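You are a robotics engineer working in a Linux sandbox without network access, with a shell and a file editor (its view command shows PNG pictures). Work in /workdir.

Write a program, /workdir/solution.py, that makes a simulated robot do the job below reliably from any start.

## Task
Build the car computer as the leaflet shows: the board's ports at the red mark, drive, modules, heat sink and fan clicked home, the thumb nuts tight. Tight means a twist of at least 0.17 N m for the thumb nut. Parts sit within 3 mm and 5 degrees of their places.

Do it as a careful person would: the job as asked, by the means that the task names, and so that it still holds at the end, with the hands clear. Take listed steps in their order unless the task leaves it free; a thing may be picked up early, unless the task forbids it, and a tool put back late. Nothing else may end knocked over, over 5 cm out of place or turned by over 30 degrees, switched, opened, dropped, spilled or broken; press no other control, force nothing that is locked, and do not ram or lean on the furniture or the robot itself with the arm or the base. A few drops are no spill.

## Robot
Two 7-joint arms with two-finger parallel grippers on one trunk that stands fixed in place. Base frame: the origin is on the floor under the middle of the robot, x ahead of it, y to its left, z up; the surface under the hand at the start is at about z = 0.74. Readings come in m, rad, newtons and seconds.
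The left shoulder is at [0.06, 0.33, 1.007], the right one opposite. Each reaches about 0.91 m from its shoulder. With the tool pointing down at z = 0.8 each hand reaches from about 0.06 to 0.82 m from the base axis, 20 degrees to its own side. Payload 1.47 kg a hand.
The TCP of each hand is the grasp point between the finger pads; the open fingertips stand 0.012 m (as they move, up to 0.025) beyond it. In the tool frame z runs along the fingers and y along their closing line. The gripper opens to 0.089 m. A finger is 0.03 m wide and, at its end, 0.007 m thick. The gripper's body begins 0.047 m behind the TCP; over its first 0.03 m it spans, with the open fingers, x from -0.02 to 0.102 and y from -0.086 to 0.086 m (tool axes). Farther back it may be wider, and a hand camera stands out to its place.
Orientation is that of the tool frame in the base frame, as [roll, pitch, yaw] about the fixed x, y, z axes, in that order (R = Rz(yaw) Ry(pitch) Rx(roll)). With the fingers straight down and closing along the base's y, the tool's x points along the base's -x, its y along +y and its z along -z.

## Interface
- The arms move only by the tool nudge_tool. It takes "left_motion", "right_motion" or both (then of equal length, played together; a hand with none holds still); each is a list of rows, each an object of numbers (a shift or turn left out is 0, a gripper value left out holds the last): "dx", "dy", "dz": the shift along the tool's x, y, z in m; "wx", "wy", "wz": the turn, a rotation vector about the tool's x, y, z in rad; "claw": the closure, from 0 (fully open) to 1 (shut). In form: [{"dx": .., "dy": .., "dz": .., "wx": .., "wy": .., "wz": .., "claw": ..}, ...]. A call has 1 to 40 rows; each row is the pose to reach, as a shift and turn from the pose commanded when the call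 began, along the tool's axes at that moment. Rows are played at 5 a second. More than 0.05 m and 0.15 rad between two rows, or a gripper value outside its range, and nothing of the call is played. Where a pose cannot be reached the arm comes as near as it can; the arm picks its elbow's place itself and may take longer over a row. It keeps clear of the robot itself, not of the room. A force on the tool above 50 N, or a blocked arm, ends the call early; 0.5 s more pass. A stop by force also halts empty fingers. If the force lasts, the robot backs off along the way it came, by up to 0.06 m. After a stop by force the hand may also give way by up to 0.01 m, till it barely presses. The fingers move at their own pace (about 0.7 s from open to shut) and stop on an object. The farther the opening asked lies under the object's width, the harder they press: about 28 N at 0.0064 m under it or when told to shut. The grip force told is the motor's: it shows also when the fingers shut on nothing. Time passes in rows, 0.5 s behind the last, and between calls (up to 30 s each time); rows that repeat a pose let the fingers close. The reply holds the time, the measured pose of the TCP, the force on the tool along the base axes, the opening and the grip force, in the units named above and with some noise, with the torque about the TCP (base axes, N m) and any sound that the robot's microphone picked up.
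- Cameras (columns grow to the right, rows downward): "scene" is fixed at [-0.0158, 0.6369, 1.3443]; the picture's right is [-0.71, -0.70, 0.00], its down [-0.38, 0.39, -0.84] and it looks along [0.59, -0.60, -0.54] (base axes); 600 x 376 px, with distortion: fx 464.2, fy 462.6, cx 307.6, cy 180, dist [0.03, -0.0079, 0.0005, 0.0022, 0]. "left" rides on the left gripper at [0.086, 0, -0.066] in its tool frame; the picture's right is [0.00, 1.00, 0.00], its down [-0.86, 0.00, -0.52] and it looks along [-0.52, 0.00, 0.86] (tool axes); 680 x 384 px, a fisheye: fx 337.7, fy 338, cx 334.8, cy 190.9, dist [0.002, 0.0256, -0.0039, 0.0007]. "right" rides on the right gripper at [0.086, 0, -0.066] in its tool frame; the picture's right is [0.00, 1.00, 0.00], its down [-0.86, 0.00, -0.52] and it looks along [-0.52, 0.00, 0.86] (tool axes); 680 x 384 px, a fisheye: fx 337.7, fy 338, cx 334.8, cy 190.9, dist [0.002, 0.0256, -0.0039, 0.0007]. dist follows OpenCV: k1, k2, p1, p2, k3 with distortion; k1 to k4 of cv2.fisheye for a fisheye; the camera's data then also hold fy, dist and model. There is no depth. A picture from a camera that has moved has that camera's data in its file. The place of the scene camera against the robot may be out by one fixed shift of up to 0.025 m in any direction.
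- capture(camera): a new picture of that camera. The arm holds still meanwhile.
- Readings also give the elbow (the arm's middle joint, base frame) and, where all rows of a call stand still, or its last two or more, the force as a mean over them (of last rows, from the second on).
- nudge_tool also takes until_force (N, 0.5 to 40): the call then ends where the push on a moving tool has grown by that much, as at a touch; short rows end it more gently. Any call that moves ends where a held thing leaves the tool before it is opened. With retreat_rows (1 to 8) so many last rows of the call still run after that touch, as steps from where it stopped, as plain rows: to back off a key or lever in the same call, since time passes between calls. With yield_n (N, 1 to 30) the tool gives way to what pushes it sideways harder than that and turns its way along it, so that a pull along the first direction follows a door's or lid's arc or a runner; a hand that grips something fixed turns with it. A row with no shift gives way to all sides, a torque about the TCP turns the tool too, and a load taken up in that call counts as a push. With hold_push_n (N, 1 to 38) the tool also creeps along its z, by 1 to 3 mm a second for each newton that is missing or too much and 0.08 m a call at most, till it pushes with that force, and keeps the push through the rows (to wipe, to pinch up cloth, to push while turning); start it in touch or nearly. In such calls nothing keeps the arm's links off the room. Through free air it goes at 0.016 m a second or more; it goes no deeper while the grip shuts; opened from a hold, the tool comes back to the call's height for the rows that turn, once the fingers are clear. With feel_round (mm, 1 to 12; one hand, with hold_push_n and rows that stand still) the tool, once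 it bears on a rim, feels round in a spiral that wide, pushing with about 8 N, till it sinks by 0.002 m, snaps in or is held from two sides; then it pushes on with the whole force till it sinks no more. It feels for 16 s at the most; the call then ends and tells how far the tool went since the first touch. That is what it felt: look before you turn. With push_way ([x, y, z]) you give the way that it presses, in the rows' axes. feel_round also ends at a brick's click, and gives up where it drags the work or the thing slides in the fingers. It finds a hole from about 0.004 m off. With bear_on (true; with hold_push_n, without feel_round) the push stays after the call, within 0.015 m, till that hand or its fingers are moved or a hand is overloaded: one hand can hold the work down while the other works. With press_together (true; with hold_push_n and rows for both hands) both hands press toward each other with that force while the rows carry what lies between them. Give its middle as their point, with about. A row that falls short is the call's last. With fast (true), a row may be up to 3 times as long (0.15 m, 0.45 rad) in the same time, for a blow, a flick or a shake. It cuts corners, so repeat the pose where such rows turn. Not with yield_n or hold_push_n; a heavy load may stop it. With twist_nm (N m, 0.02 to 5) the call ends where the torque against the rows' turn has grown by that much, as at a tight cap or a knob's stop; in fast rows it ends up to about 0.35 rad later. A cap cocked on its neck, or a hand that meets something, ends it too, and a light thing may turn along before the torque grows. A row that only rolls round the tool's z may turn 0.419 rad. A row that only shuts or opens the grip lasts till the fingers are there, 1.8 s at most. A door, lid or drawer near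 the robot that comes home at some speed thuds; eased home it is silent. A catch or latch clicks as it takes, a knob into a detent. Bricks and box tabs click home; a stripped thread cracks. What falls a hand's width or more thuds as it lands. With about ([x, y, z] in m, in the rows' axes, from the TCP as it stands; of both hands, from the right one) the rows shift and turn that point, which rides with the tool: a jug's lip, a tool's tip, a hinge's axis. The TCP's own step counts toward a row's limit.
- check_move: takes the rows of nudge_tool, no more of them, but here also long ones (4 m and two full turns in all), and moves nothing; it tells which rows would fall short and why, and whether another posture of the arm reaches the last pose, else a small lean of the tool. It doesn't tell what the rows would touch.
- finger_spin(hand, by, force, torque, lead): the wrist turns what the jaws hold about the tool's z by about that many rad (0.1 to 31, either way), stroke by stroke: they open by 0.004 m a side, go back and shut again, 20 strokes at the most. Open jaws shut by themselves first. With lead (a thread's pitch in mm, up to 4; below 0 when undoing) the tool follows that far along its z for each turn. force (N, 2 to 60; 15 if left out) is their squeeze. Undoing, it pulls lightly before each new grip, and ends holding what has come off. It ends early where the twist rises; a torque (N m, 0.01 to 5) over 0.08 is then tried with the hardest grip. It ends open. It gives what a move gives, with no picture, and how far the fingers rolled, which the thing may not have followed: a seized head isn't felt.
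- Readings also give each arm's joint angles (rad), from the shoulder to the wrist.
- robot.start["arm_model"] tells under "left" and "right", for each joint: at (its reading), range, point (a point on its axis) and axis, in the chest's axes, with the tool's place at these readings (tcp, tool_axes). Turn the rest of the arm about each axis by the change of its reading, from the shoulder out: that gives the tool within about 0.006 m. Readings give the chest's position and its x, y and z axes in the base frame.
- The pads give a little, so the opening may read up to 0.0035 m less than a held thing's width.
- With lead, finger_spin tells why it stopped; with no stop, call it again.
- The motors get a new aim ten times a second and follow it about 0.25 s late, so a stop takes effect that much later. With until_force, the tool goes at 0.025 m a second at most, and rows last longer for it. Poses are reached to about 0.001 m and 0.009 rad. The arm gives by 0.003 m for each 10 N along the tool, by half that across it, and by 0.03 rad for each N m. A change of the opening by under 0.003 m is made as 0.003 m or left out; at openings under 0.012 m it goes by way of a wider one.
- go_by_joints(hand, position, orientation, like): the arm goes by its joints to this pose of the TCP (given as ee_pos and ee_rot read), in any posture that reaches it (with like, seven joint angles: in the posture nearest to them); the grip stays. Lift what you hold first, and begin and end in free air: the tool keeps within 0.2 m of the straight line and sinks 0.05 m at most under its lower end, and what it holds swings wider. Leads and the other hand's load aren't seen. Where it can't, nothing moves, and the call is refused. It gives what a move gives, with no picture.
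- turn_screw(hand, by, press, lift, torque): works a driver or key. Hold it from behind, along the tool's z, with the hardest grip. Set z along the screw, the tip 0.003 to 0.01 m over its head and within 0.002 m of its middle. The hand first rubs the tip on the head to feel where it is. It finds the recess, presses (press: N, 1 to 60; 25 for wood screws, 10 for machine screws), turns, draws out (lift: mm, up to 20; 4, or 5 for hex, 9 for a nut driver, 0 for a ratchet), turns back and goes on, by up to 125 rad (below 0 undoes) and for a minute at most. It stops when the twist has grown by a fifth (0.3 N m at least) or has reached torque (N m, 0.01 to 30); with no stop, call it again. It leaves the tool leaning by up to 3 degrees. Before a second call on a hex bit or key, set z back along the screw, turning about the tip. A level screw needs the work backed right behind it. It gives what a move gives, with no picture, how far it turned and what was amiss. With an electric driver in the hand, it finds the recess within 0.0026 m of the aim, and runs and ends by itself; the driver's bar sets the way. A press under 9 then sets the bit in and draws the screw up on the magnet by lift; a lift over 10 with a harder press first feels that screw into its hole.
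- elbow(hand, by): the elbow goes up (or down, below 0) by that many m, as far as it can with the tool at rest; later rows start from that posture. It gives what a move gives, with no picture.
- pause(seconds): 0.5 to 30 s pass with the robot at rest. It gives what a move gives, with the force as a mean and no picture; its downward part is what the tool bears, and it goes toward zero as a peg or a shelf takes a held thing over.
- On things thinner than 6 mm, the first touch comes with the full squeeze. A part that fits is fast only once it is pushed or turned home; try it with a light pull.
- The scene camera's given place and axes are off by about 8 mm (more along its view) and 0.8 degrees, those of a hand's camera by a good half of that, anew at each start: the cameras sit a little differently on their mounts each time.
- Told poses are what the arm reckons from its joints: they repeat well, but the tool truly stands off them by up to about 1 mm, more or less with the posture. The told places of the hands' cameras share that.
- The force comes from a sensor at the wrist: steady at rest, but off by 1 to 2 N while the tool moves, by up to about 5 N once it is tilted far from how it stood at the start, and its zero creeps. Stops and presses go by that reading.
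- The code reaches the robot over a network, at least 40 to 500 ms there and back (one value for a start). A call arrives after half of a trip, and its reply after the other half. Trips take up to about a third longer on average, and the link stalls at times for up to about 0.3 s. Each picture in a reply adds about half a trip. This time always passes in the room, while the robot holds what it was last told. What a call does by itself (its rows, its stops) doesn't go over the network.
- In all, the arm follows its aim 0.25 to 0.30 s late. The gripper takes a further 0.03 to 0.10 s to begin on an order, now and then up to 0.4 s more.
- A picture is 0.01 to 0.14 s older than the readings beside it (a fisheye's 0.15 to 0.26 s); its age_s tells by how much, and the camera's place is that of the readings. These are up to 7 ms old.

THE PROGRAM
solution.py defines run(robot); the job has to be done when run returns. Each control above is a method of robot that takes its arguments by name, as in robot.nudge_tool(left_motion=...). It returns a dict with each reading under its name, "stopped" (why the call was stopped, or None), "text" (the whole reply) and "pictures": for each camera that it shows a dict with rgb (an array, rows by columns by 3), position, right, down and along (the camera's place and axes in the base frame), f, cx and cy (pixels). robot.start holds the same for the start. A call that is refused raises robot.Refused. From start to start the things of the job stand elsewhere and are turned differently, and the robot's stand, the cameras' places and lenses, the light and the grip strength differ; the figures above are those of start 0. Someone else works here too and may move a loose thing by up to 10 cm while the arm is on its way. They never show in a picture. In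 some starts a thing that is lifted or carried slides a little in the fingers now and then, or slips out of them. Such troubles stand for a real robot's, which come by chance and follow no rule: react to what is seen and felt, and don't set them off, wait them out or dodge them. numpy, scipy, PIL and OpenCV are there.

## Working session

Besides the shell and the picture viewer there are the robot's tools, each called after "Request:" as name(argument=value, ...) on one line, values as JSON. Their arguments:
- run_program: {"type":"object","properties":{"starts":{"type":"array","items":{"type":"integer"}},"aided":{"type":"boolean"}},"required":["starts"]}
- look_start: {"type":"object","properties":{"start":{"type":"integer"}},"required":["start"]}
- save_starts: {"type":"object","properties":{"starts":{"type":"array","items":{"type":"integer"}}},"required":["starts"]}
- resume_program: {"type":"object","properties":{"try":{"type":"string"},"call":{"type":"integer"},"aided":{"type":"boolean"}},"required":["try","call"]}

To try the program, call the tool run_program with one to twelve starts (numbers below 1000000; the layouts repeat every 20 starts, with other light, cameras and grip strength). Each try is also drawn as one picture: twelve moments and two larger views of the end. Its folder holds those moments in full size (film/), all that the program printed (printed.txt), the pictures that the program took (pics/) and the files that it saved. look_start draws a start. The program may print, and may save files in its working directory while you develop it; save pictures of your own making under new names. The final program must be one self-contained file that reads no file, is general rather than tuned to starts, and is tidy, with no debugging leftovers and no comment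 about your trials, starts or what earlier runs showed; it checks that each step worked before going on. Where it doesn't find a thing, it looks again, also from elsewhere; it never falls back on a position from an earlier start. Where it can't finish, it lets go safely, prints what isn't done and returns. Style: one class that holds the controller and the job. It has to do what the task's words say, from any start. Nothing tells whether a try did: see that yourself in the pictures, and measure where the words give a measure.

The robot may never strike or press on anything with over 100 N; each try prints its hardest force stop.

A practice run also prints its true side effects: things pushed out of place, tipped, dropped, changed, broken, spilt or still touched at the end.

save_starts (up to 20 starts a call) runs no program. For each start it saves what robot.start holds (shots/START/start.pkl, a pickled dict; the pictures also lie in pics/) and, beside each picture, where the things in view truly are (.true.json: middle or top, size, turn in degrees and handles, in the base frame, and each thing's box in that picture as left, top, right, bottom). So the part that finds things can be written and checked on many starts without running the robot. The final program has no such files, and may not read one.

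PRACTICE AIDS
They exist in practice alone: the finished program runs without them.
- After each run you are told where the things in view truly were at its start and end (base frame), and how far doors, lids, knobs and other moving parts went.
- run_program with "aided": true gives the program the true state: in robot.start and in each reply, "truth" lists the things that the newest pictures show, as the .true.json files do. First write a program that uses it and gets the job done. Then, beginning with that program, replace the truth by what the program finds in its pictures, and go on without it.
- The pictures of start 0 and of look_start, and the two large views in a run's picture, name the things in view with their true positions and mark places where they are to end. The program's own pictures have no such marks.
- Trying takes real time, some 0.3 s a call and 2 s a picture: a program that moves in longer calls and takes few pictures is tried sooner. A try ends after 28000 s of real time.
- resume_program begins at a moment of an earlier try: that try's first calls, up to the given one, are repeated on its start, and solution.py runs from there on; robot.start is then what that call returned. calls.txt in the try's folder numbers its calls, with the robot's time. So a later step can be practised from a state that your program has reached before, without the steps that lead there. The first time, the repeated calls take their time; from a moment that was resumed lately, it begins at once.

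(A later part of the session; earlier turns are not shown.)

```bash
cd /workdir; cat src/f1_move.py
```

```text
# ---------------------------------------------------------------- the robot and its job

ROW_KEYS = ("dx", "dy", "dz", "wx", "wy", "wz")
PARKING = dict(left=shift(0.30, 0.47, 1.03) @ fingers_down(1.6), right=shift(0.30, -0.33, 1.03) @ fingers_down(-1.6))
HOVER = 0.045
OVER_POSTS = TABLE + 0.1
STEEP = (1.05, 1.25)
# How much wider than a thing the jaws open and how far they keep from others, from roomy to tight.
ROOM = ((0.014, 0.005), (0.008, 0.0025), (0.005, 0.001))
# How many there are of each part, and the score at which the pictures are taken to show one.
STOCK = dict(board=(1, 0.4), drive=(1, 0.45), fan=(1, 0.45), sink=(1, 0.42), cover=(1, 0.35), spacer=(4, 0.5),
             nut=(4, 0.42), memory=(1, 0.3), power=(1, 0.3))
# Where on their mat the modules' holders are.
HOLDERS = dict(memory=[shift(0.075, -0.075, 0.008) @ spin(z=np.pi / 2)], power=[shift(-0.002, -0.08, 0.008) @ spin(z=np.pi / 2)])
# The leaflet's steps: the part, what it goes onto, its seat on that, and how far over the seat it begins to enter.
STEPS = ([("drive", "chassis", (0, 0, 9.5), 6.2), ("board", "chassis", (0, 0, 29), 58.5),
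          ("power", "board", (-5, -44, 2), 6.8), ("memory", "board", (36, 0, 2), 6.8),
          ("sink", "board", (-18, 3, 4), 2.7), ("fan", "sink", (0, 0, 15), 3)]
         + [("spacer", "chassis", (x, y, 31), 56.7) for x, y in POSTS] + [("cover", "chassis", (0, 0, 73), 14.7)]
         + [("nut", "chassis", (x, y, 77), 10.7) for x, y in POSTS])
CLICKING = ("drive", "power", "memory", "sink", "fan")
NUT_TORQUE = 0.22


class Builder:
    """Drives the two arms, keeps track of where everything is, and builds the computer.

    A step that fails raises RuntimeError; the part is then looked for again and the step is repeated.
    """

    def __init__(self, robot):
        self.robot, self.state, self.clicked = robot, robot.start, False
        chest = np.array(robot.start["chest position"])
        self.arms = {hand: make_arm(robot.start["arm_model"][hand], chest) for hand in HANDS}
        self.eyes = {hand: SimpleNamespace(mount=MOUNT, wood=[]) for hand in HANDS}
        self.offsets = {hand: np.zeros(3) for hand in HANDS}
        self.things, self.mats, self.drawn = [], [], np.zeros(3)
        self.variety = itertools.cycle((0, 0, 0.7, -0.5, 0.35))
        self.room = self.add("room", shift(0.2, -0.5, TABLE))
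        self.chassis = self.add("chassis", shift(0.55, 0, TABLE))

    # ------------------------------------------------------------ where things are

    def add(self, kind, place):
        """Note a thing. Its holder is None, a hand or the thing that it is built onto; at is its pose on that."""
        thing = SimpleNamespace(identity=object(), kind=kind, shape=SHAPES[kind], holder=None, at=place)
        self.things.append(thing)
        return thing

    def place_of(self, thing):
        if thing is None:
            return np.eye(4)
        return self.tool(thing) if thing in HANDS else self.place_of(thing.holder) @ thing.at

    def middle_of(self, thing):
        return carry(self.place_of(thing), thing.shape.middle)

    def put(self, thing, place, holder):
        thing.holder, thing.at = holder, invert(self.place_of(holder)) @ place

    def obstacles(self, *apart):
        return [(thing.shape, self.place_of(thing)) for thing in self.things
                if thing.holder not in HANDS and thing not in apart]

    def held(self, hand):
        return next((thing for thing in self.things if thing.holder == hand), None)

    def loose(self, kinds=STOCK):
        return [thing for thing in self.things if thing.kind in kinds and thing.holder is None]

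    def mounted(self):
        return [thing for thing in self.things if thing.holder not in (None, *HANDS)]

    # ------------------------------------------------------------ moving

    def call(self, control, **arguments):
        """Use one of the robot's controls, and tell why it stopped, if it did."""
        try:
            self.state = getattr(self.robot, control)(**arguments)
        except self.robot.Refused as refusal:
            raise RuntimeError(f"{control} was refused: {refusal}") from refusal
        heard = self.state["text"].partition("heard:")[2].partition("\n")[0]
        if "snap" in heard or "pop" in heard:
            self.clicked = heard.rfind("snap") > heard.rfind("pop")
        return self.state["stopped"]

    def tool(self, hand):
        turn = Rotation.from_euler("xyz", self.state[hand + "_ee_rot"]).as_matrix()
        return pose(self.state[hand + "_ee_pos"] + self.offsets[hand], turn)

    def opening(self, hand):
        return self.state[hand + "_gripper_width"]

    def play(self, hand, rows, **options):
        stopped = self.call("nudge_tool", **{hand + "_motion": rows}, **options)
        load = self.held(hand)
        if load and self.opening(hand) < load.grip.width / 2:
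            raise RuntimeError(f"the {load.kind} has slipped out of the fingers")
        return stopped

    def move(self, hand, goal, step=0.03, **options):
        """Move along a straight line, in rows of about that length."""
        way = twist(invert(self.tool(hand)) @ goal)
        count = int(np.clip(np.ceil(max(np.linalg.norm(way[:3]) / step, np.linalg.norm(way[3:]) / 0.12)), 1, 40))
        rows = [dict(zip(ROW_KEYS, (way * (k + 1) / count).tolist())) for k in range(count)]
        return self.play(hand, rows, **options)

    def approach(self, hand, goal):
        """Move close to things, and stop at a touch."""
        if self.move(hand, goal, 0.01, until_force=6) and np.linalg.norm((goal - self.tool(hand))[:3, 3]) > 0.003:
            raise RuntimeError("the hand has met something on its way")

    def settle(self, hand, goal):
        """Correct the pose a few times, since the joints move in small steps."""
        for _ in range(5):
            miss = np.abs(twist(invert(self.tool(hand)) @ goal))
            there = miss[:2].max() < 0.0003 and miss[2] < 0.0008 and miss[3:].max() < 0.004
            if there or self.move(hand, goal, until_force=6):
                break

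    def touch_down(self, hand, depth):
        """Go down gently till the load bears, by that depth at the most."""
        self.move(hand, shift(z=-depth) @ self.tool(hand), 0.003, until_force=3.5, yield_n=2)

    def push(self, hand, force, radius=0.0):
        """Push down with a force, giving way to the sides, either on the spot or while going round a circle."""
        axes = self.tool(hand)[:3, :3]
        angles = np.linspace(0, 2 * np.pi, 8 + int(radius / 0.00014))
        circle = np.c_[np.cos(angles), np.sin(angles), 0 * angles] * radius @ axes
        rows = [dict(zip(ROW_KEYS, point.tolist())) for point in circle] + [{}]
        self.play(hand, rows, hold_push_n=force, yield_n=4 if radius else 1, push_way=(-UP @ axes).tolist())

    def jaws(self, hand, opening):
        self.play(hand, [dict(claw=float(np.clip(1 - opening / FULL_OPENING, 0, 1)))])

    def is_clear(self, hand, joints, margin, obstacles):
        """Whether gripper, load and arm keep their distance in this posture."""
        tool, points, _ = forward(self.arms[hand], joints)
        now = forward(self.arms[hand], self.state[hand + "_joint angles"])[1]
        wall = min(self.room.at[1, 3] + 0.07, now[:, 1].min() - 0.01)
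        load = self.held(hand)
        bodies = [(hull_shape(round(self.opening(hand), 3)), tool)] + ([(load.shape, tool @ load.at)] if load else [])
        return points[:, 1].min() > wall and gap(bodies, obstacles, margin) >= margin

    def travel(self, hand, goal):
        """Go to a pose in free air: up, across by the joints, and down, no higher than the things in between demand."""
        if goal is not PARKING[hand]:
            self.park(HANDS[hand == "left"])
        arm, start, obstacles = self.arms[hand], self.tool(hand), self.obstacles()
        for height in TABLE + np.array([0.13, 0.16, 0.20, 0.25, 0.32]):
            up, over = raised(arm, start, height), raised(arm, goal, height)
            rises = up[2, 3] > start[2, 3] + 0.002
            first = posture(arm, up) if rises else np.array(self.state[hand + "_joint angles"])
            last = posture(arm, over)
            if first is None or last is None:
                continue
            count = 4 + int(np.abs(last - first) @ [30, 30, 20, 20, 10, 10, 4])
            if all(self.is_clear(hand, joints, 0.014, obstacles) for joints in np.linspace(first, last, count)):
                break
        else:
            raise RuntimeError("there is no free way for the arm")
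        stopped = rises and self.move(hand, up)
        stopped = stopped or self.call(
            "go_by_joints", hand=hand, position=(over[:3, 3] - self.offsets[hand]).tolist(), like=last.tolist(),
            orientation=Rotation.from_matrix(over[:3, :3]).as_euler("xyz").tolist())
        if stopped:
            raise RuntimeError(stopped)
        if over[2, 3] > goal[2, 3] + 0.002:
            self.approach(hand, goal)

    def is_parked(self, hand):
        return np.linalg.norm((self.tool(hand) - PARKING[hand])[:3, 3]) < 0.03

    def park(self, hand):
        if not self.is_parked(hand):
            self.travel(hand, PARKING[hand])
```

```bash
cd /workdir; cat src/f2_see.py
```

```text
    # ------------------------------------------------------------ looking

    def shoot(self, hand):
        self.play(hand, [{}])
        picture = self.robot.capture(camera=hand)["pictures"][hand]
        return make_view(picture, self.tool(hand), self.eyes[hand], self.opening(hand))

    def look(self, hand, point, distance, yaw, lean):
        """Aim the hand's camera at a point, as nearly as asked as the arm and the room allow, and take a picture."""
        obstacles = self.obstacles()
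        for farther, more_yaw, more_lean in itertools.product(
                (0, 0.04, 0.1, 0.2), (0, 0.4, -0.4, 0.9, -0.9, np.pi), (0, 0.25, -0.25, 0.5, -0.5)):
            turn = fingers_down(yaw + more_yaw, lean + more_lean)
            tool = shift(*(point - carry(turn @ MOUNT, [0, 0, distance + farther]))) @ turn
            joints = posture(self.arms[hand], tool)
            if joints is not None and self.is_clear(hand, joints, 0.02, obstacles):
                self.travel(hand, tool)
                return self.shoot(hand)
        raise RuntimeError("the camera can't be brought to a place")

    def nearer_hand(self, point):
        return self.held("left") and "right" or self.held("right") and "left" or HANDS[int(point[1] < 0)]

    def survey(self, hand, point):
        """Three wide pictures of the table around a point; from time to time the fingers hide other spots."""
        if not self.held(hand) and self.opening(hand) < 0.08:
            self.jaws(hand, FULL_OPENING)
        yaws = np.array([4.7, 3.0, 0.9]) + next(self.variety)
        views = [self.look(hand, point, 0.33, self.arms[hand].side * yaw, -0.25) for yaw in yaws]
        for view in views:
            learn_wood(view)
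        return views

    def region(self, middle, reach, height=0.0):
        """Two corners of the part of the table around a point."""
        low = np.maximum(middle[:2] - reach, self.room.at[:2, 3])
        return np.array([[*low, TABLE], [*(middle[:2] + reach), TABLE + height]])

    def chassis_places(self, views, reach):
        """Likely poses of the chassis near its last one, by its own colours and by those of the board on it."""
        places = []
        for thing in [self.chassis] + [thing for thing in self.mounted() if thing.kind == "board"]:
            maps = [colour_maps(view, probes(thing.kind).colours, []) for view in views]
            region = self.region(self.middle_of(self.chassis), reach) + (self.place_of(thing)[2, 3] - TABLE) * UP
            places += [on_table(place) for place in propose(thing.kind, views, maps, region)]
        return places

    def calibrate(self, hand, views):
        """Fit the mount of the hand's camera on the chassis, which the given views show; tell where the hand sees it."""
        for least in (0.75, 0.7, 0.6, 0.5):
            self.chassis.at = (self.chassis_places(views, 0.3) + [self.chassis.at])[0]
            views = [self.look(hand, self.middle_of(self.chassis), 0.2, self.arms[hand].side * yaw, lean)
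                     for yaw, lean in ((0.5, 0.2), (1.8, -0.1), (3.3, -0.25), (4.7, 0.15))]
            for view in views:
                learn_wood(view)
            for place in self.chassis_places(views, 0.1)[:4]:
                self.eyes[hand].mount = MOUNT
                result = fit(self.chassis.shape, place, views, [0.01, 0.01, 0.01, 0.002, 0.002, 0.05],
                             (20, 14, 10, 6, 4, 3, 2, 2), calibrate=True)
                if result.match > least:
                    return result.pose, views
            self.eyes[hand].mount = MOUNT
            views = self.survey(hand, self.middle_of(self.chassis))
        raise RuntimeError("the chassis is not to be seen")

    def get_to_know(self):
        """Calibrate both cameras, and find the chassis, the mats, the leaflet, the table's corner and the parts."""
        self.things, self.mats = [self.room, self.chassis], []
        views = [self.shoot(hand) for hand in HANDS]
        for hand, view in zip(HANDS, views):
            learn_wood(view)
            self.call("elbow", hand=hand, by=0.1)
        for hand in HANDS:
            self.park(hand)
        close, wide, known = [], {}, None
        for hand in HANDS[::-1]:
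            seen, views = self.calibrate(hand, views)
            if known is None or np.linalg.norm((known - seen)[:2, 3]) > 0.008:
                known = on_table(seen)
            self.offsets[hand] += (known - seen)[:3, 3]
            for view in views:
                view.tool = shift(*(known - seen)[:3, 3]) @ view.tool
            self.chassis.at = known
            beside = known[:3, 3] + [0, 0.26 * self.arms[hand].side, 0]
            close, wide[hand], kind = close + views, self.survey(hand, beside), hand + "_mat"
            place = find_patch(wide[hand], "brown", 2 * SHAPES[kind].half[:2], beside)
            self.mats.append(self.add(kind, fit_level(kind, place, wide[hand], [], (8, 6, 4, 3, 2, 2)).pose))
        middle, views = (self.mats[0].at + self.mats[1].at)[:3, 3] / 2, wide["left"] + wide["right"]
        place = find_patch(close + views, "white", (0.03, 0.43), middle + [0.18, 0, 0]) @ shift(-0.019)
        self.add("leaflet", fit_level("leaflet", place @ spin(y=-LEAFLET_SLOPE), views, [], (14, 8, 6, 4, 3, 2, 2)).pose)
        self.room.at = shift(*find_corner(views, middle), TABLE)
        self.find_missing([(wide[hand], self.region(mat.at[:3, 3], 0.26, 0.017)) for hand, mat in zip(HANDS[::-1], self.mats)])
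        self.find_missing([(close + views, self.region(middle, 0.25, 0.017))])

    def find_missing(self, areas, hints=()):
        """Look for the parts whose places are not known, in areas given by their views and their regions."""
        ground = [(mat.shape, mat.at) for mat in self.mats]
        for kind, (count, least) in STOCK.items():
            for _ in range(min(count, 2)):
                if sum(thing.kind == kind for thing in self.things) == count:
                    break
                others = self.obstacles(self.room, *self.mats)
                near = ([thing.at for thing in hints if thing.kind == kind]
                        + [self.mats[-1].at @ holder for holder in HOLDERS.get(kind, [])])
                results = [result for views, region in areas for result in detect(kind, views, region, others, ground, near)]
                for result in sorted(results, key=lambda result: -result.score):
                    middle = carry(result.pose, SHAPES[kind].middle)
                    if (result.score > least and sum(thing.kind == kind for thing in self.things) < count
                            and lowest(SHAPES[kind], result.pose) > TABLE - 0.005
                            and distance_from(self.obstacles(self.room, *self.mats), middle[None]) > 0.003):
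                        self.add(kind, result.pose)

    def take_stock(self, views, middle, reach, hints=()):
        """Measure the loose parts around a point anew, forget those that are gone, and look for the missing ones."""
        for thing in self.loose():
            if np.linalg.norm(self.middle_of(thing) - middle) < reach:
                result = measure(thing.kind, thing.at, views, self.obstacles(thing, self.room))
                if result.match > 0.45:
                    thing.at = result.pose
                elif result.match < 0.25 and result.count > 30:
                    self.things.remove(thing)
        by_chassis = np.linalg.norm(self.middle_of(self.chassis) - middle) < 0.13
        self.find_missing([(views, self.region(middle, reach, 0.06 if by_chassis else 0.017))], hints)

    def look_round(self, point):
        """Bring what is known of the chassis and of the parts around a point up to date."""
        point = np.r_[point[:2], TABLE]
        views = self.survey(self.nearer_hand(point), point)
        if np.linalg.norm(self.middle_of(self.chassis) - point) < 0.2:
            results = []
            for place in [self.chassis.at] + self.chassis_places(views, 0.13):
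                blockers = [(thing.shape, place @ invert(self.chassis.at) @ self.place_of(thing))
                            for thing in self.mounted() if thing.kind != "cover"]
                results.append(fit_level("chassis", place, views, blockers, (12, 8, 6, 4, 3, 2, 2)))
            self.chassis.at = max(results, key=lambda result: result.match).pose
        self.take_stock(views, point, 0.22)

    def inspect(self, thing):
        """Look closely at a loose part across two opposite corners; give the part that is there and the pictures."""
        middle = self.middle_of(thing)
        hand = self.nearer_hand(middle)
        aside = bearing(self.arms[hand], middle) + np.pi / 2
        diagonal = aside + (heading(thing.at) - aside) % (np.pi / 2) - np.pi / 4
        self.jaws(hand, FULL_OPENING)
        views = [self.look(hand, middle, 0.15 + thing.shape.radius, yaw, 0.1) for yaw in (diagonal, diagonal + np.pi)]
        self.things.remove(thing)
        self.take_stock(views, middle, 0.1, [thing])
        found = min(self.loose([thing.kind]), key=lambda other: np.linalg.norm(self.middle_of(other) - middle), default=None)
        if found is None or np.linalg.norm(self.middle_of(found) - middle) > 0.03:
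            raise RuntimeError(f"the {thing.kind} is not where it was")
        if found.kind == "sink":
            found.at = fins_along_y(found.at, views)
        return found, views

    def measure_load(self, view, load):
        """Measure how a part sits in the fingers; it can only have slid and turned between the pads."""
        across, place, blockers = load.at[1, :3] ** 2, view.tool @ load.at, self.obstacles(self.room)
        loose = np.r_[0.0002 * across + 0.003 * (1 - across), 0.1 * across + 0.004 * (1 - across)]
        firm = np.minimum(loose, [0.0003] * 3 + [0.01] * 3)
        if load.kind in MODULES and load.grip.width < 0.011:
            # Seen edge-on, a module's length can't be told from its height.
            loose = np.maximum(firm, np.r_[0.003 * place[2, :3] ** 2, 0, 0, 0])
        kept = fit(load.shape, place, [view], firm, (3, 2, 2), blockers)
        slid = max((fit(load.shape, shift(z=-drop * MM) @ place, [view], loose, (10, 6, 4, 3, 2, 2), blockers)
                    for drop in (0, 5, 10, 15)), key=lambda result: result.match)
        load.at = invert(view.tool) @ (slid if slid.match > kept.match + 0.08 else kept).pose

    def aim(self, hand, base):
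        """Measure the part in the fingers and the thing that it goes onto, in the same picture."""
        view, load = self.shoot(hand), self.held(hand)
        self.measure_load(view, load)
        blockers = [(thing.shape, self.place_of(thing)) for thing in self.things
                    if thing not in (base, self.room) and thing.kind != "cover"]
        before = self.place_of(base)
        result = fit(base.shape, before, [view], [0.002, 0.002, 0.0007, 0.002, 0.002, 0.02], (10, 6, 4, 3, 2, 2), blockers)
        if result.match < 0.3:
            raise RuntimeError(f"the {base.kind} is not where it was")
        self.chassis.at = result.pose @ invert(before) @ self.chassis.at
```

```bash
cd /workdir; cat src/f3_plan.py
```

```text
    # ------------------------------------------------------------ planning

    def stance(self, hand, thing, grip, places, bound=np.inf):
        """Of the places of a thing, the one where the hand can best take or leave it; None if none is under the bound."""
        arm, obstacles, best = self.arms[hand], self.obstacles(thing), None
        for cost, place in sorted(((strain(arm, place @ grip.hold), place) for place in places), key=lambda pair: pair[0]):
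            tool = place @ grip.hold
            hover = tool @ shift(z=-HOVER)
            high = shift(z=OVER_POSTS - place[2, 3]) @ tool if place[2, 3] > TABLE + 0.009 and tilt(place) < 0.1 and place is not grip.start else hover
            if cost >= bound:
                break
            if (min(spare_reach(arm, tool), spare_reach(arm, high)) < 0.003
                    or np.linalg.norm((tool - PARKING[HANDS[hand == "left"]])[:2, 3]) < 0.21):
                continue
            way = [tool, tool @ shift(z=-HOVER / 2), hover, shift(z=0.025) @ hover, shift(z=0.05) @ hover]
            for tightness, (extra, margin) in enumerate(ROOM):
                opening, lift, least = min(grip.width + extra, FULL_OPENING), shift(z=margin), margin - 0.0003
                hulls = [(hull_shape(opening), lift @ step) for step in way]
                if (cost + tightness < bound and gap([(hull_shape(grip.width), lift @ tool)], obstacles, margin) > least
                        and gap(hulls, obstacles + [(thing.shape, place)], margin) > least):
                    postures = [posture(arm, step) for step in (tool, high)]
                    if all(joints is not None and abs(joints[6]) < 2.75
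                           and self.is_clear(hand, joints, 0.018, [(SHAPES["wall"], self.room.at)]) for joints in postures):
                        bound = cost + tightness
                        best = SimpleNamespace(cost=bound, place=place, opening=opening)
                    break
        return best

    def plan(self, thing, goals, slants):
        """The easiest way for one hand to take a thing and to leave it at one of the goals, or None."""
        options = [(grip.cost + strain(self.arms[hand], grip.start @ grip.hold), hand, grip)
                   for grip in grips(thing.kind, thing.at, goals, slants) for hand in HANDS]
        best, bound = None, np.inf
        for least, hand, grip in sorted(options, key=lambda option: option[0]):
            take = least < bound and self.stance(hand, thing, grip, [grip.start], bound - grip.cost)
            leave = take and self.stance(hand, thing, grip, grip.ends, bound - grip.cost - take.cost)
            if leave:
                bound = grip.cost + take.cost + leave.cost
                best = SimpleNamespace(hand=hand, thing=thing, grip=grip, take=take, leave=leave, cost=bound)
        return best

    def plan_relay(self, thing, hand):
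        """A way to stand a thing up where that hand can take it, or else to lay it down where it can be stood up."""
        upright = self.free_places(thing, np.eye(4), hand)
        plan = self.plan(thing, upright, STEEP)
        if plan or tilt(thing.at) < 1 or not upright:
            return plan
        for rest in RESTS.get(thing.kind, [spin(y=np.pi / 2)]):
            lying = self.free_places(thing, rest, hand)
            for grip in sorted(grips(thing.kind, lying[0], upright, (0.8, 1.05)), key=lambda grip: grip.cost)[:8]:
                second = self.stance(hand, thing, grip, [place @ invert(lying[0]) @ grip.start for place in lying])
                if second and self.stance(hand, thing, grip, grip.ends):
                    plan = self.plan(thing, alike(thing.kind, second.place), STEEP)
                if plan:
                    return plan
        return None

    def free_places(self, thing, rest, hand):
        """Poses on the table or a mat, near a thing and well in a hand's reach, where it can rest in the given way."""
        obstacles, near, corner = self.obstacles(thing), self.middle_of(thing), self.room.at[:3, 3]
        room = make_shape(rod("black", 0, 0, np.hypot(*thing.shape.half[:2]) / MM + 12, 1, 45), spacing=6)
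        foot = room.points[room.points[:, 2] < 1.5 * MM] - 2 * MM * UP
        spots = np.array(list(itertools.product(corner[0] + np.arange(0.05, 0.33, 0.025),
                                                self.chassis.at[1, 3] + np.arange(-0.35, 0.36, 0.025), (TABLE, TABLE + 0.008))))
        rest, found = shift(z=-lowest(thing.shape, rest)) @ rest, []
        for spot in spots[np.argsort(np.linalg.norm(spots - near, axis=1))]:
            if (len(found) < 8 and spare_reach(self.arms[hand], shift(*spot) @ fingers_down()) > 0.05
                    and np.linalg.norm(spot[:2] - PARKING[HANDS[hand == "left"]][:2, 3]) > 0.24
                    and all(np.linalg.norm(spot - other) > 0.04 for other in found)
                    and distance_from(obstacles, foot + spot).max() < 0 and gap([(room, shift(*spot))], obstacles, MM) > 0):
                found.append(spot)
        return [shift(*spot) @ spin(z=yaw) @ rest for spot in found for yaw in np.arange(16) * np.pi / 8]

    def best_reach(self, point):
        """The spare reach over a point of the arm that has more of it, and that arm."""
        tool = shift(*point[:2], OVER_POSTS + 0.035) @ fingers_down()
        return max((spare_reach(self.arms[hand], tool), hand) for hand in HANDS)

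    def chassis_goals(self):
        """Poses near the chassis' own in which the arms reach all over it, the best first; none if they do so now."""
        def spare(place):
            posts = carry(place, np.c_[POSTS, np.zeros(4)] * MM)
            middle = shift(*place[:2, 3], OVER_POSTS + 0.035) @ fingers_down()
            return min([self.best_reach(post)[0] for post in posts] + [spare_reach(self.arms["left"], middle) - 0.03])

        now, obstacles = self.chassis.at, self.obstacles(self.room, self.chassis, *self.mounted())
        if spare(now) > (0.003 if self.mounted() else 0.012):
            return []
        ways = [np.array([x, y, 0]) for x in np.arange(0, -0.12, -0.01) for y in np.arange(-0.06, 0.061, 0.01)]
        ways.sort(key=lambda way: 0.25 * np.linalg.norm(way) - min(spare(shift(*way) @ now), 0.025))
        goals = (shift(*way) @ now for way in ways if spare(shift(*way) @ now) > spare(now) + 0.005
                 and gap([(self.chassis.shape, shift(*way * part) @ shift(z=-0.005) @ now) for part in (0.5, 1)], obstacles, 0.005) >= 0.005)
        return list(itertools.islice(goals, 6))
```

```bash
cd /workdir; cat src/f4_job.py src/g_run.py
```

```text
    # ------------------------------------------------------------ handling

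    def take(self, plan, views):
        """Close the fingers on a thing that the views show, after a last look from right over it."""
        hand, thing, grip = plan.hand, plan.thing, plan.grip
        self.travel(hand, shift(z=0.02) @ grip.start @ grip.hold @ shift(z=-HOVER))
        self.jaws(hand, plan.take.opening)
        self.approach(hand, grip.start @ grip.hold @ shift(z=-HOVER))
        view, blockers, spread = self.shoot(hand), self.obstacles(thing, self.room), [0.001] * 3 + [0.01] * 3
        last = fit(thing.shape, grip.start, [view], spread, (4, 3, 2), blockers)
        if last.match < 0.35 and last.count > 15:
            raise RuntimeError(f"the {thing.kind} has been moved")
        place = fit(thing.shape, grip.start, views + [view], spread, (3, 2, 2), blockers).pose
        self.settle(hand, place @ grip.hold @ shift(z=-HOVER))
        self.approach(hand, place @ grip.hold)
        self.jaws(hand, 0)
        if abs(self.opening(hand) - grip.width + 0.0005) > min(0.003, grip.width / 2):
            self.jaws(hand, plan.take.opening)
            raise RuntimeError(f"the fingers have missed the {thing.kind}")
        # The pads bring the faces square to them and midway between them.
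        at = invert(self.tool(hand)) @ place
        middle, across = carry(at, grip.middle), at[:3, :3] @ grip.hold[:3, 1]
        thing.at = shift(*middle * [1, 0, 1]) @ swing(across, np.array([0, 1.0, 0])) @ shift(*-middle) @ at
        thing.holder, thing.grip = hand, grip

    def pick_up(self, plan, views):
        self.take(plan, views)
        stopped = self.move(plan.hand, shift(z=0.03) @ self.tool(plan.hand), 0.01, until_force=15)
        if stopped:
            raise RuntimeError(stopped)

    def let_go(self, hand, opening):
        """Open the fingers and draw them back."""
        thing = self.held(hand)
        self.put(thing, self.place_of(thing), None)
        self.jaws(hand, opening)
        self.move(hand, self.tool(hand) @ shift(z=-HOVER), 0.015)

    def put_down(self, hand, leave):
        """Stand the load on the table or a mat."""
        load = self.held(hand)
        self.travel(hand, shift(z=0.03) @ leave.place @ invert(load.at))
        self.measure_load(self.shoot(hand), load)
        if not self.move(hand, shift(z=0.005) @ leave.place @ invert(load.at), 0.005, until_force=6):
            self.touch_down(hand, 0.012)
        self.let_go(hand, leave.opening)
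        load.at = leave.place

    def put_aside(self, hand):
        """Leave the load where it was taken, or else at a free place."""
        load = self.held(hand)
        leave = (self.stance(hand, load, load.grip, [load.grip.start])
                 or self.stance(hand, load, load.grip, self.free_places(load, np.eye(4), hand)))
        if not leave:
            raise RuntimeError(f"there is no room to put the {load.kind} down")
        self.put_down(hand, leave)

    def slide(self, thing, goals):
        """Slide the chassis, held by itself or by its cover, to the first of the goals for that thing that a hand can reach."""
        plan = next(filter(None, (self.plan(thing, [goal], (0.05, 0.05)) for goal in goals)), None)
        if plan:
            way = (plan.leave.place - thing.at)[:3, 3] * [1, 1, 0]
            self.take(plan, [])
            try:
                self.move(plan.hand, shift(*way) @ self.tool(plan.hand), 0.005)
            finally:
                self.let_go(plan.hand, plan.leave.opening)
            self.drawn += way
        return plan

    def off_seat(self, thing, base, seat):
        """Where a part is, counted from its seat."""
        return (invert(self.place_of(base) @ seat) @ self.place_of(thing))[:3, 3]

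    def feed(self, hand, base, seat, enough):
        """Lower the load onto its posts, circling where it catches, till it is low enough; tell how high it has stayed."""
        load, circles = self.held(hand), 0
        height = self.off_seat(load, base, seat)[2]
        while height > enough:
            self.touch_down(hand, height + 0.002)
            before, height = height, self.off_seat(load, base, seat)[2]
            circles = 1 if height < before - 0.008 else circles + 1
            if height < enough or circles > 3:
                break
            self.push(hand, 2.5, 0.0007 * circles)
            height = self.off_seat(load, base, seat)[2]
        return height

    def press_home(self, hand, base, seat, feel):
        """Press the load till it clicks, after feeling for its seat if asked, and ease off; tell whether it has clicked."""
        load = self.held(hand)
        if not self.clicked:
            self.touch_down(hand, self.off_seat(load, base, seat)[2] + 0.004)
        if feel and not self.clicked:
            self.play(hand, [{}] * 3, hold_push_n=26, feel_round=2, push_way=(-UP @ self.tool(hand)[:3, :3]).tolist())
        if not self.clicked and np.hypot(*self.off_seat(load, base, seat)[:2]) < 0.003:
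            self.push(hand, 30)
        self.push(hand, 1)
        return self.clicked

    def set_in(self, hand, base, seat, rim):
        """Bring the load over its seat and make it go in; where it won't, try a little to each side."""
        load, entered = self.held(hand), rim - min(0.006, rim / 6)

        def over(height):
            return self.place_of(base) @ seat @ shift(z=height) @ invert(load.at)

        self.travel(hand, over(OVER_POSTS - (self.place_of(base) @ seat)[2, 3]))
        self.clicked = False
        for attempt, aside in enumerate(np.array([(0, 0), (0, 0), (2, 0), (-2, 0), (0, 2), (0, -2)]) * MM):
            self.aim(hand, base)
            if not self.move(hand, over(rim + 0.006), 0.01, until_force=6):
                self.aim(hand, base)
                self.settle(hand, over(rim + 0.0025) @ shift(*aside))
            if self.off_seat(load, base, seat)[2] > rim + 0.02:
                raise RuntimeError(f"something is in the {load.kind}'s way")
            if load.kind in CLICKING:
                if self.press_home(hand, base, seat, attempt > 0 or load.kind in MODULES):
                    return
            elif self.feed(hand, base, seat, entered if load.kind == "nut" else 0.002) < entered:
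                return
            rise = max(rim - self.off_seat(load, base, seat)[2], 0) + 0.008
            self.move(hand, shift(z=rise) @ self.tool(hand), 0.005, yield_n=2)
        raise RuntimeError(f"the {load.kind} does not go in")

    def tighten(self, hand):
        """Spin the nut down and leave it; tell whether it has become tight."""
        nut = self.held(hand)
        self.push(hand, 3)
        self.put(nut, self.place_of(nut), None)
        spins = (self.call("finger_spin", hand=hand, by=31, lead=1.0, torque=NUT_TORQUE) for _ in range(4))
        stopped = next(filter(None, spins), "")
        self.move(hand, shift(z=HOVER) @ self.tool(hand), 0.015)
        return "torque" in stopped

    def is_down(self, hand, thing, base, seat):
        """Look whether a part that the hand has left on the posts has come down to its seat."""
        view, home = self.shoot(hand), self.place_of(base) @ seat
        blockers = [(other.shape, self.place_of(other)) for other in self.mounted() if other.kind != "cover"]
        heights = np.arange(0, max(self.off_seat(thing, base, seat)[2], 0) + 0.006, 0.004)
        result = max((fit(thing.shape, home @ shift(z=height), [view], [0.0005, 0.0005, 0.004, 0.02, 0.02, 0.02], (5, 3, 2, 2), blockers)
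                      for height in heights), key=lambda result: result.match)
        if result.match < 0.35:
            raise RuntimeError(f"the {thing.kind} has not stayed on its post")
        thing.at = result.pose
        return self.off_seat(thing, base, seat)[2] < 0.0035

    # ------------------------------------------------------------ the job

    def candidates(self, kind):
        """The loose parts of a kind, those near the chassis first; the table is searched if none is known."""
        for thing in [*self.mats, self.chassis][::1 if kind in ("spacer", "cover", "nut") else -1]:
            if not self.loose([kind]):
                self.look_round(self.middle_of(thing))
        if not self.loose([kind]):
            raise RuntimeError(f"no {kind} is to be seen")
        return sorted(self.loose([kind]), key=lambda thing: np.linalg.norm((thing.at - self.chassis.at)[:2, 3]))

    def goals(self, kind, base, seat):
        return [goal for goal in alike(kind, self.place_of(base) @ seat) if tilt(goal) < 1]

    def fetch(self, kind, base, seat, failures):
        """Get a part into a hand that can set it in, after standing it up or handing it over if need be; give the plan."""
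        slants = 0.5, 0.05 if kind == "nut" else 0.45
        for hand in filter(self.held, HANDS):
            load = self.held(hand)
            ends = [goal for goal in self.goals(kind, base, seat) if slant(goal @ load.grip.hold) < slants[1]]
            leave = failures % 3 and self.stance(hand, load, load.grip, ends)
            if leave:
                return SimpleNamespace(hand=hand, thing=load, grip=load.grip, leave=leave)
            self.put_aside(hand)
        if self.slide(self.chassis, self.chassis_goals()):
            self.look_round(self.middle_of(self.chassis))
        things = self.candidates(kind)
        goals = self.goals(kind, base, seat)
        things = things[failures // 2 % len(things):] + things[:failures // 2 % len(things)]
        thing = next((thing for thing in things if len(things) == 1 or self.plan(thing, goals, slants)), things[0])
        for _ in range(4):
            thing, views = self.inspect(thing)
            plan = self.plan(thing, goals, slants) or kind == "memory" and self.plan(thing, goals, STEEP)
            if plan:
                self.pick_up(plan, views)
                return plan
            relay = self.plan_relay(thing, self.best_reach(goals[0][:3, 3])[1])
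            if not relay:
                break
            self.pick_up(relay, views)
            self.put_down(relay.hand, relay.leave)
        raise RuntimeError(f"there is no way to bring the {kind} to its place")

    def mount(self, kind, base, seat, rim, failures):
        """Build a part in; one that hangs on its post is taken again and helped down."""
        plan = self.fetch(kind, base, seat, failures)
        hand, thing, seat = plan.hand, plan.thing, invert(self.place_of(base)) @ plan.leave.place
        self.set_in(hand, base, seat, rim)
        for again in range(4):
            if again:
                plan.grip.start, plan.take = thing.at, plan.leave
                self.take(plan, [])
                self.feed(hand, base, seat, 0.002)
            if kind == "nut":
                home = self.tighten(hand) & self.is_down(hand, thing, base, seat)
            else:
                self.let_go(hand, plan.leave.opening)
                home = kind in CLICKING or self.is_down(hand, thing, base, seat)
            if home:
                thing.holder, thing.at = base, seat
                return
        raise RuntimeError(f"the {kind} does not go home")

    def put_back(self):
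        """Slide the finished computer back to where its chassis stood."""
        if np.linalg.norm(self.drawn) > 0.02:
            cover = next(thing for thing in self.things if thing.kind == "cover")
            seat = cover.at
            self.put(cover, self.place_of(cover), None)
            try:
                if not self.slide(cover, [shift(*-part * self.drawn) @ cover.at for part in (1, 0.8, 0.6)]):
                    raise RuntimeError("there is no way to slide the chassis back")
            finally:
                self.chassis.at = on_table(cover.at @ invert(seat))
                cover.holder, cover.at = self.chassis, seat

    def recover(self):
        """Get the hands up after a step has failed, and see how things lie there now."""
        busy = [(hand, self.tool(hand)[:3, 3]) for hand in HANDS if not self.is_parked(hand)]
        for hand, _ in busy:
            load = self.held(hand)
            if load and self.opening(hand) < load.grip.width / 2:
                self.things.remove(load)
            self.move(hand, raised(self.arms[hand], self.tool(hand), TABLE + 0.16), 0.015, until_force=15)
        for _, where in busy if len(self.mats) == 2 else ():
            self.look_round(where)

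    def persist(self, action):
        """Try something till it works, a few times at the most; the action is told how often it has failed."""
        for failures in range(8):
            try:
                if failures:
                    self.recover()
                return action(failures)
            except RuntimeError as trouble:
                print("Trouble:", trouble)
        raise RuntimeError("a step keeps failing")

    def stand_down(self, hand):
        """Empty a hand, if need be right where it is, and take it out of the way."""
        with contextlib.suppress(RuntimeError):
            if self.held(hand):
                self.put_aside(hand)
        with contextlib.suppress(RuntimeError):
            if self.held(hand):
                self.touch_down(hand, self.tool(hand)[2, 3] - TABLE)
                self.let_go(hand, self.opening(hand) + 0.008)
        with contextlib.suppress(RuntimeError):
            self.park(hand)

    def build(self):
        left = [step[0] for step in STEPS] + ["putting the chassis back"]
        try:
            self.persist(lambda _: self.get_to_know())
            for kind, onto, seat, rim in STEPS:
                base = next(thing for thing in self.things if thing.kind == onto)
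                self.persist(functools.partial(self.mount, kind, base, shift(*np.array(seat) * MM), rim * MM))
                left.pop(0)
            self.persist(lambda _: self.put_back())
            print("The computer is built.")
        except RuntimeError as trouble:
            print(f"Giving up, as {trouble}. Not done:", ", ".join(left))
        for hand in sorted(HANDS, key=self.is_parked):
            self.stand_down(hand)


def run(robot):
    Builder(robot).build()
```

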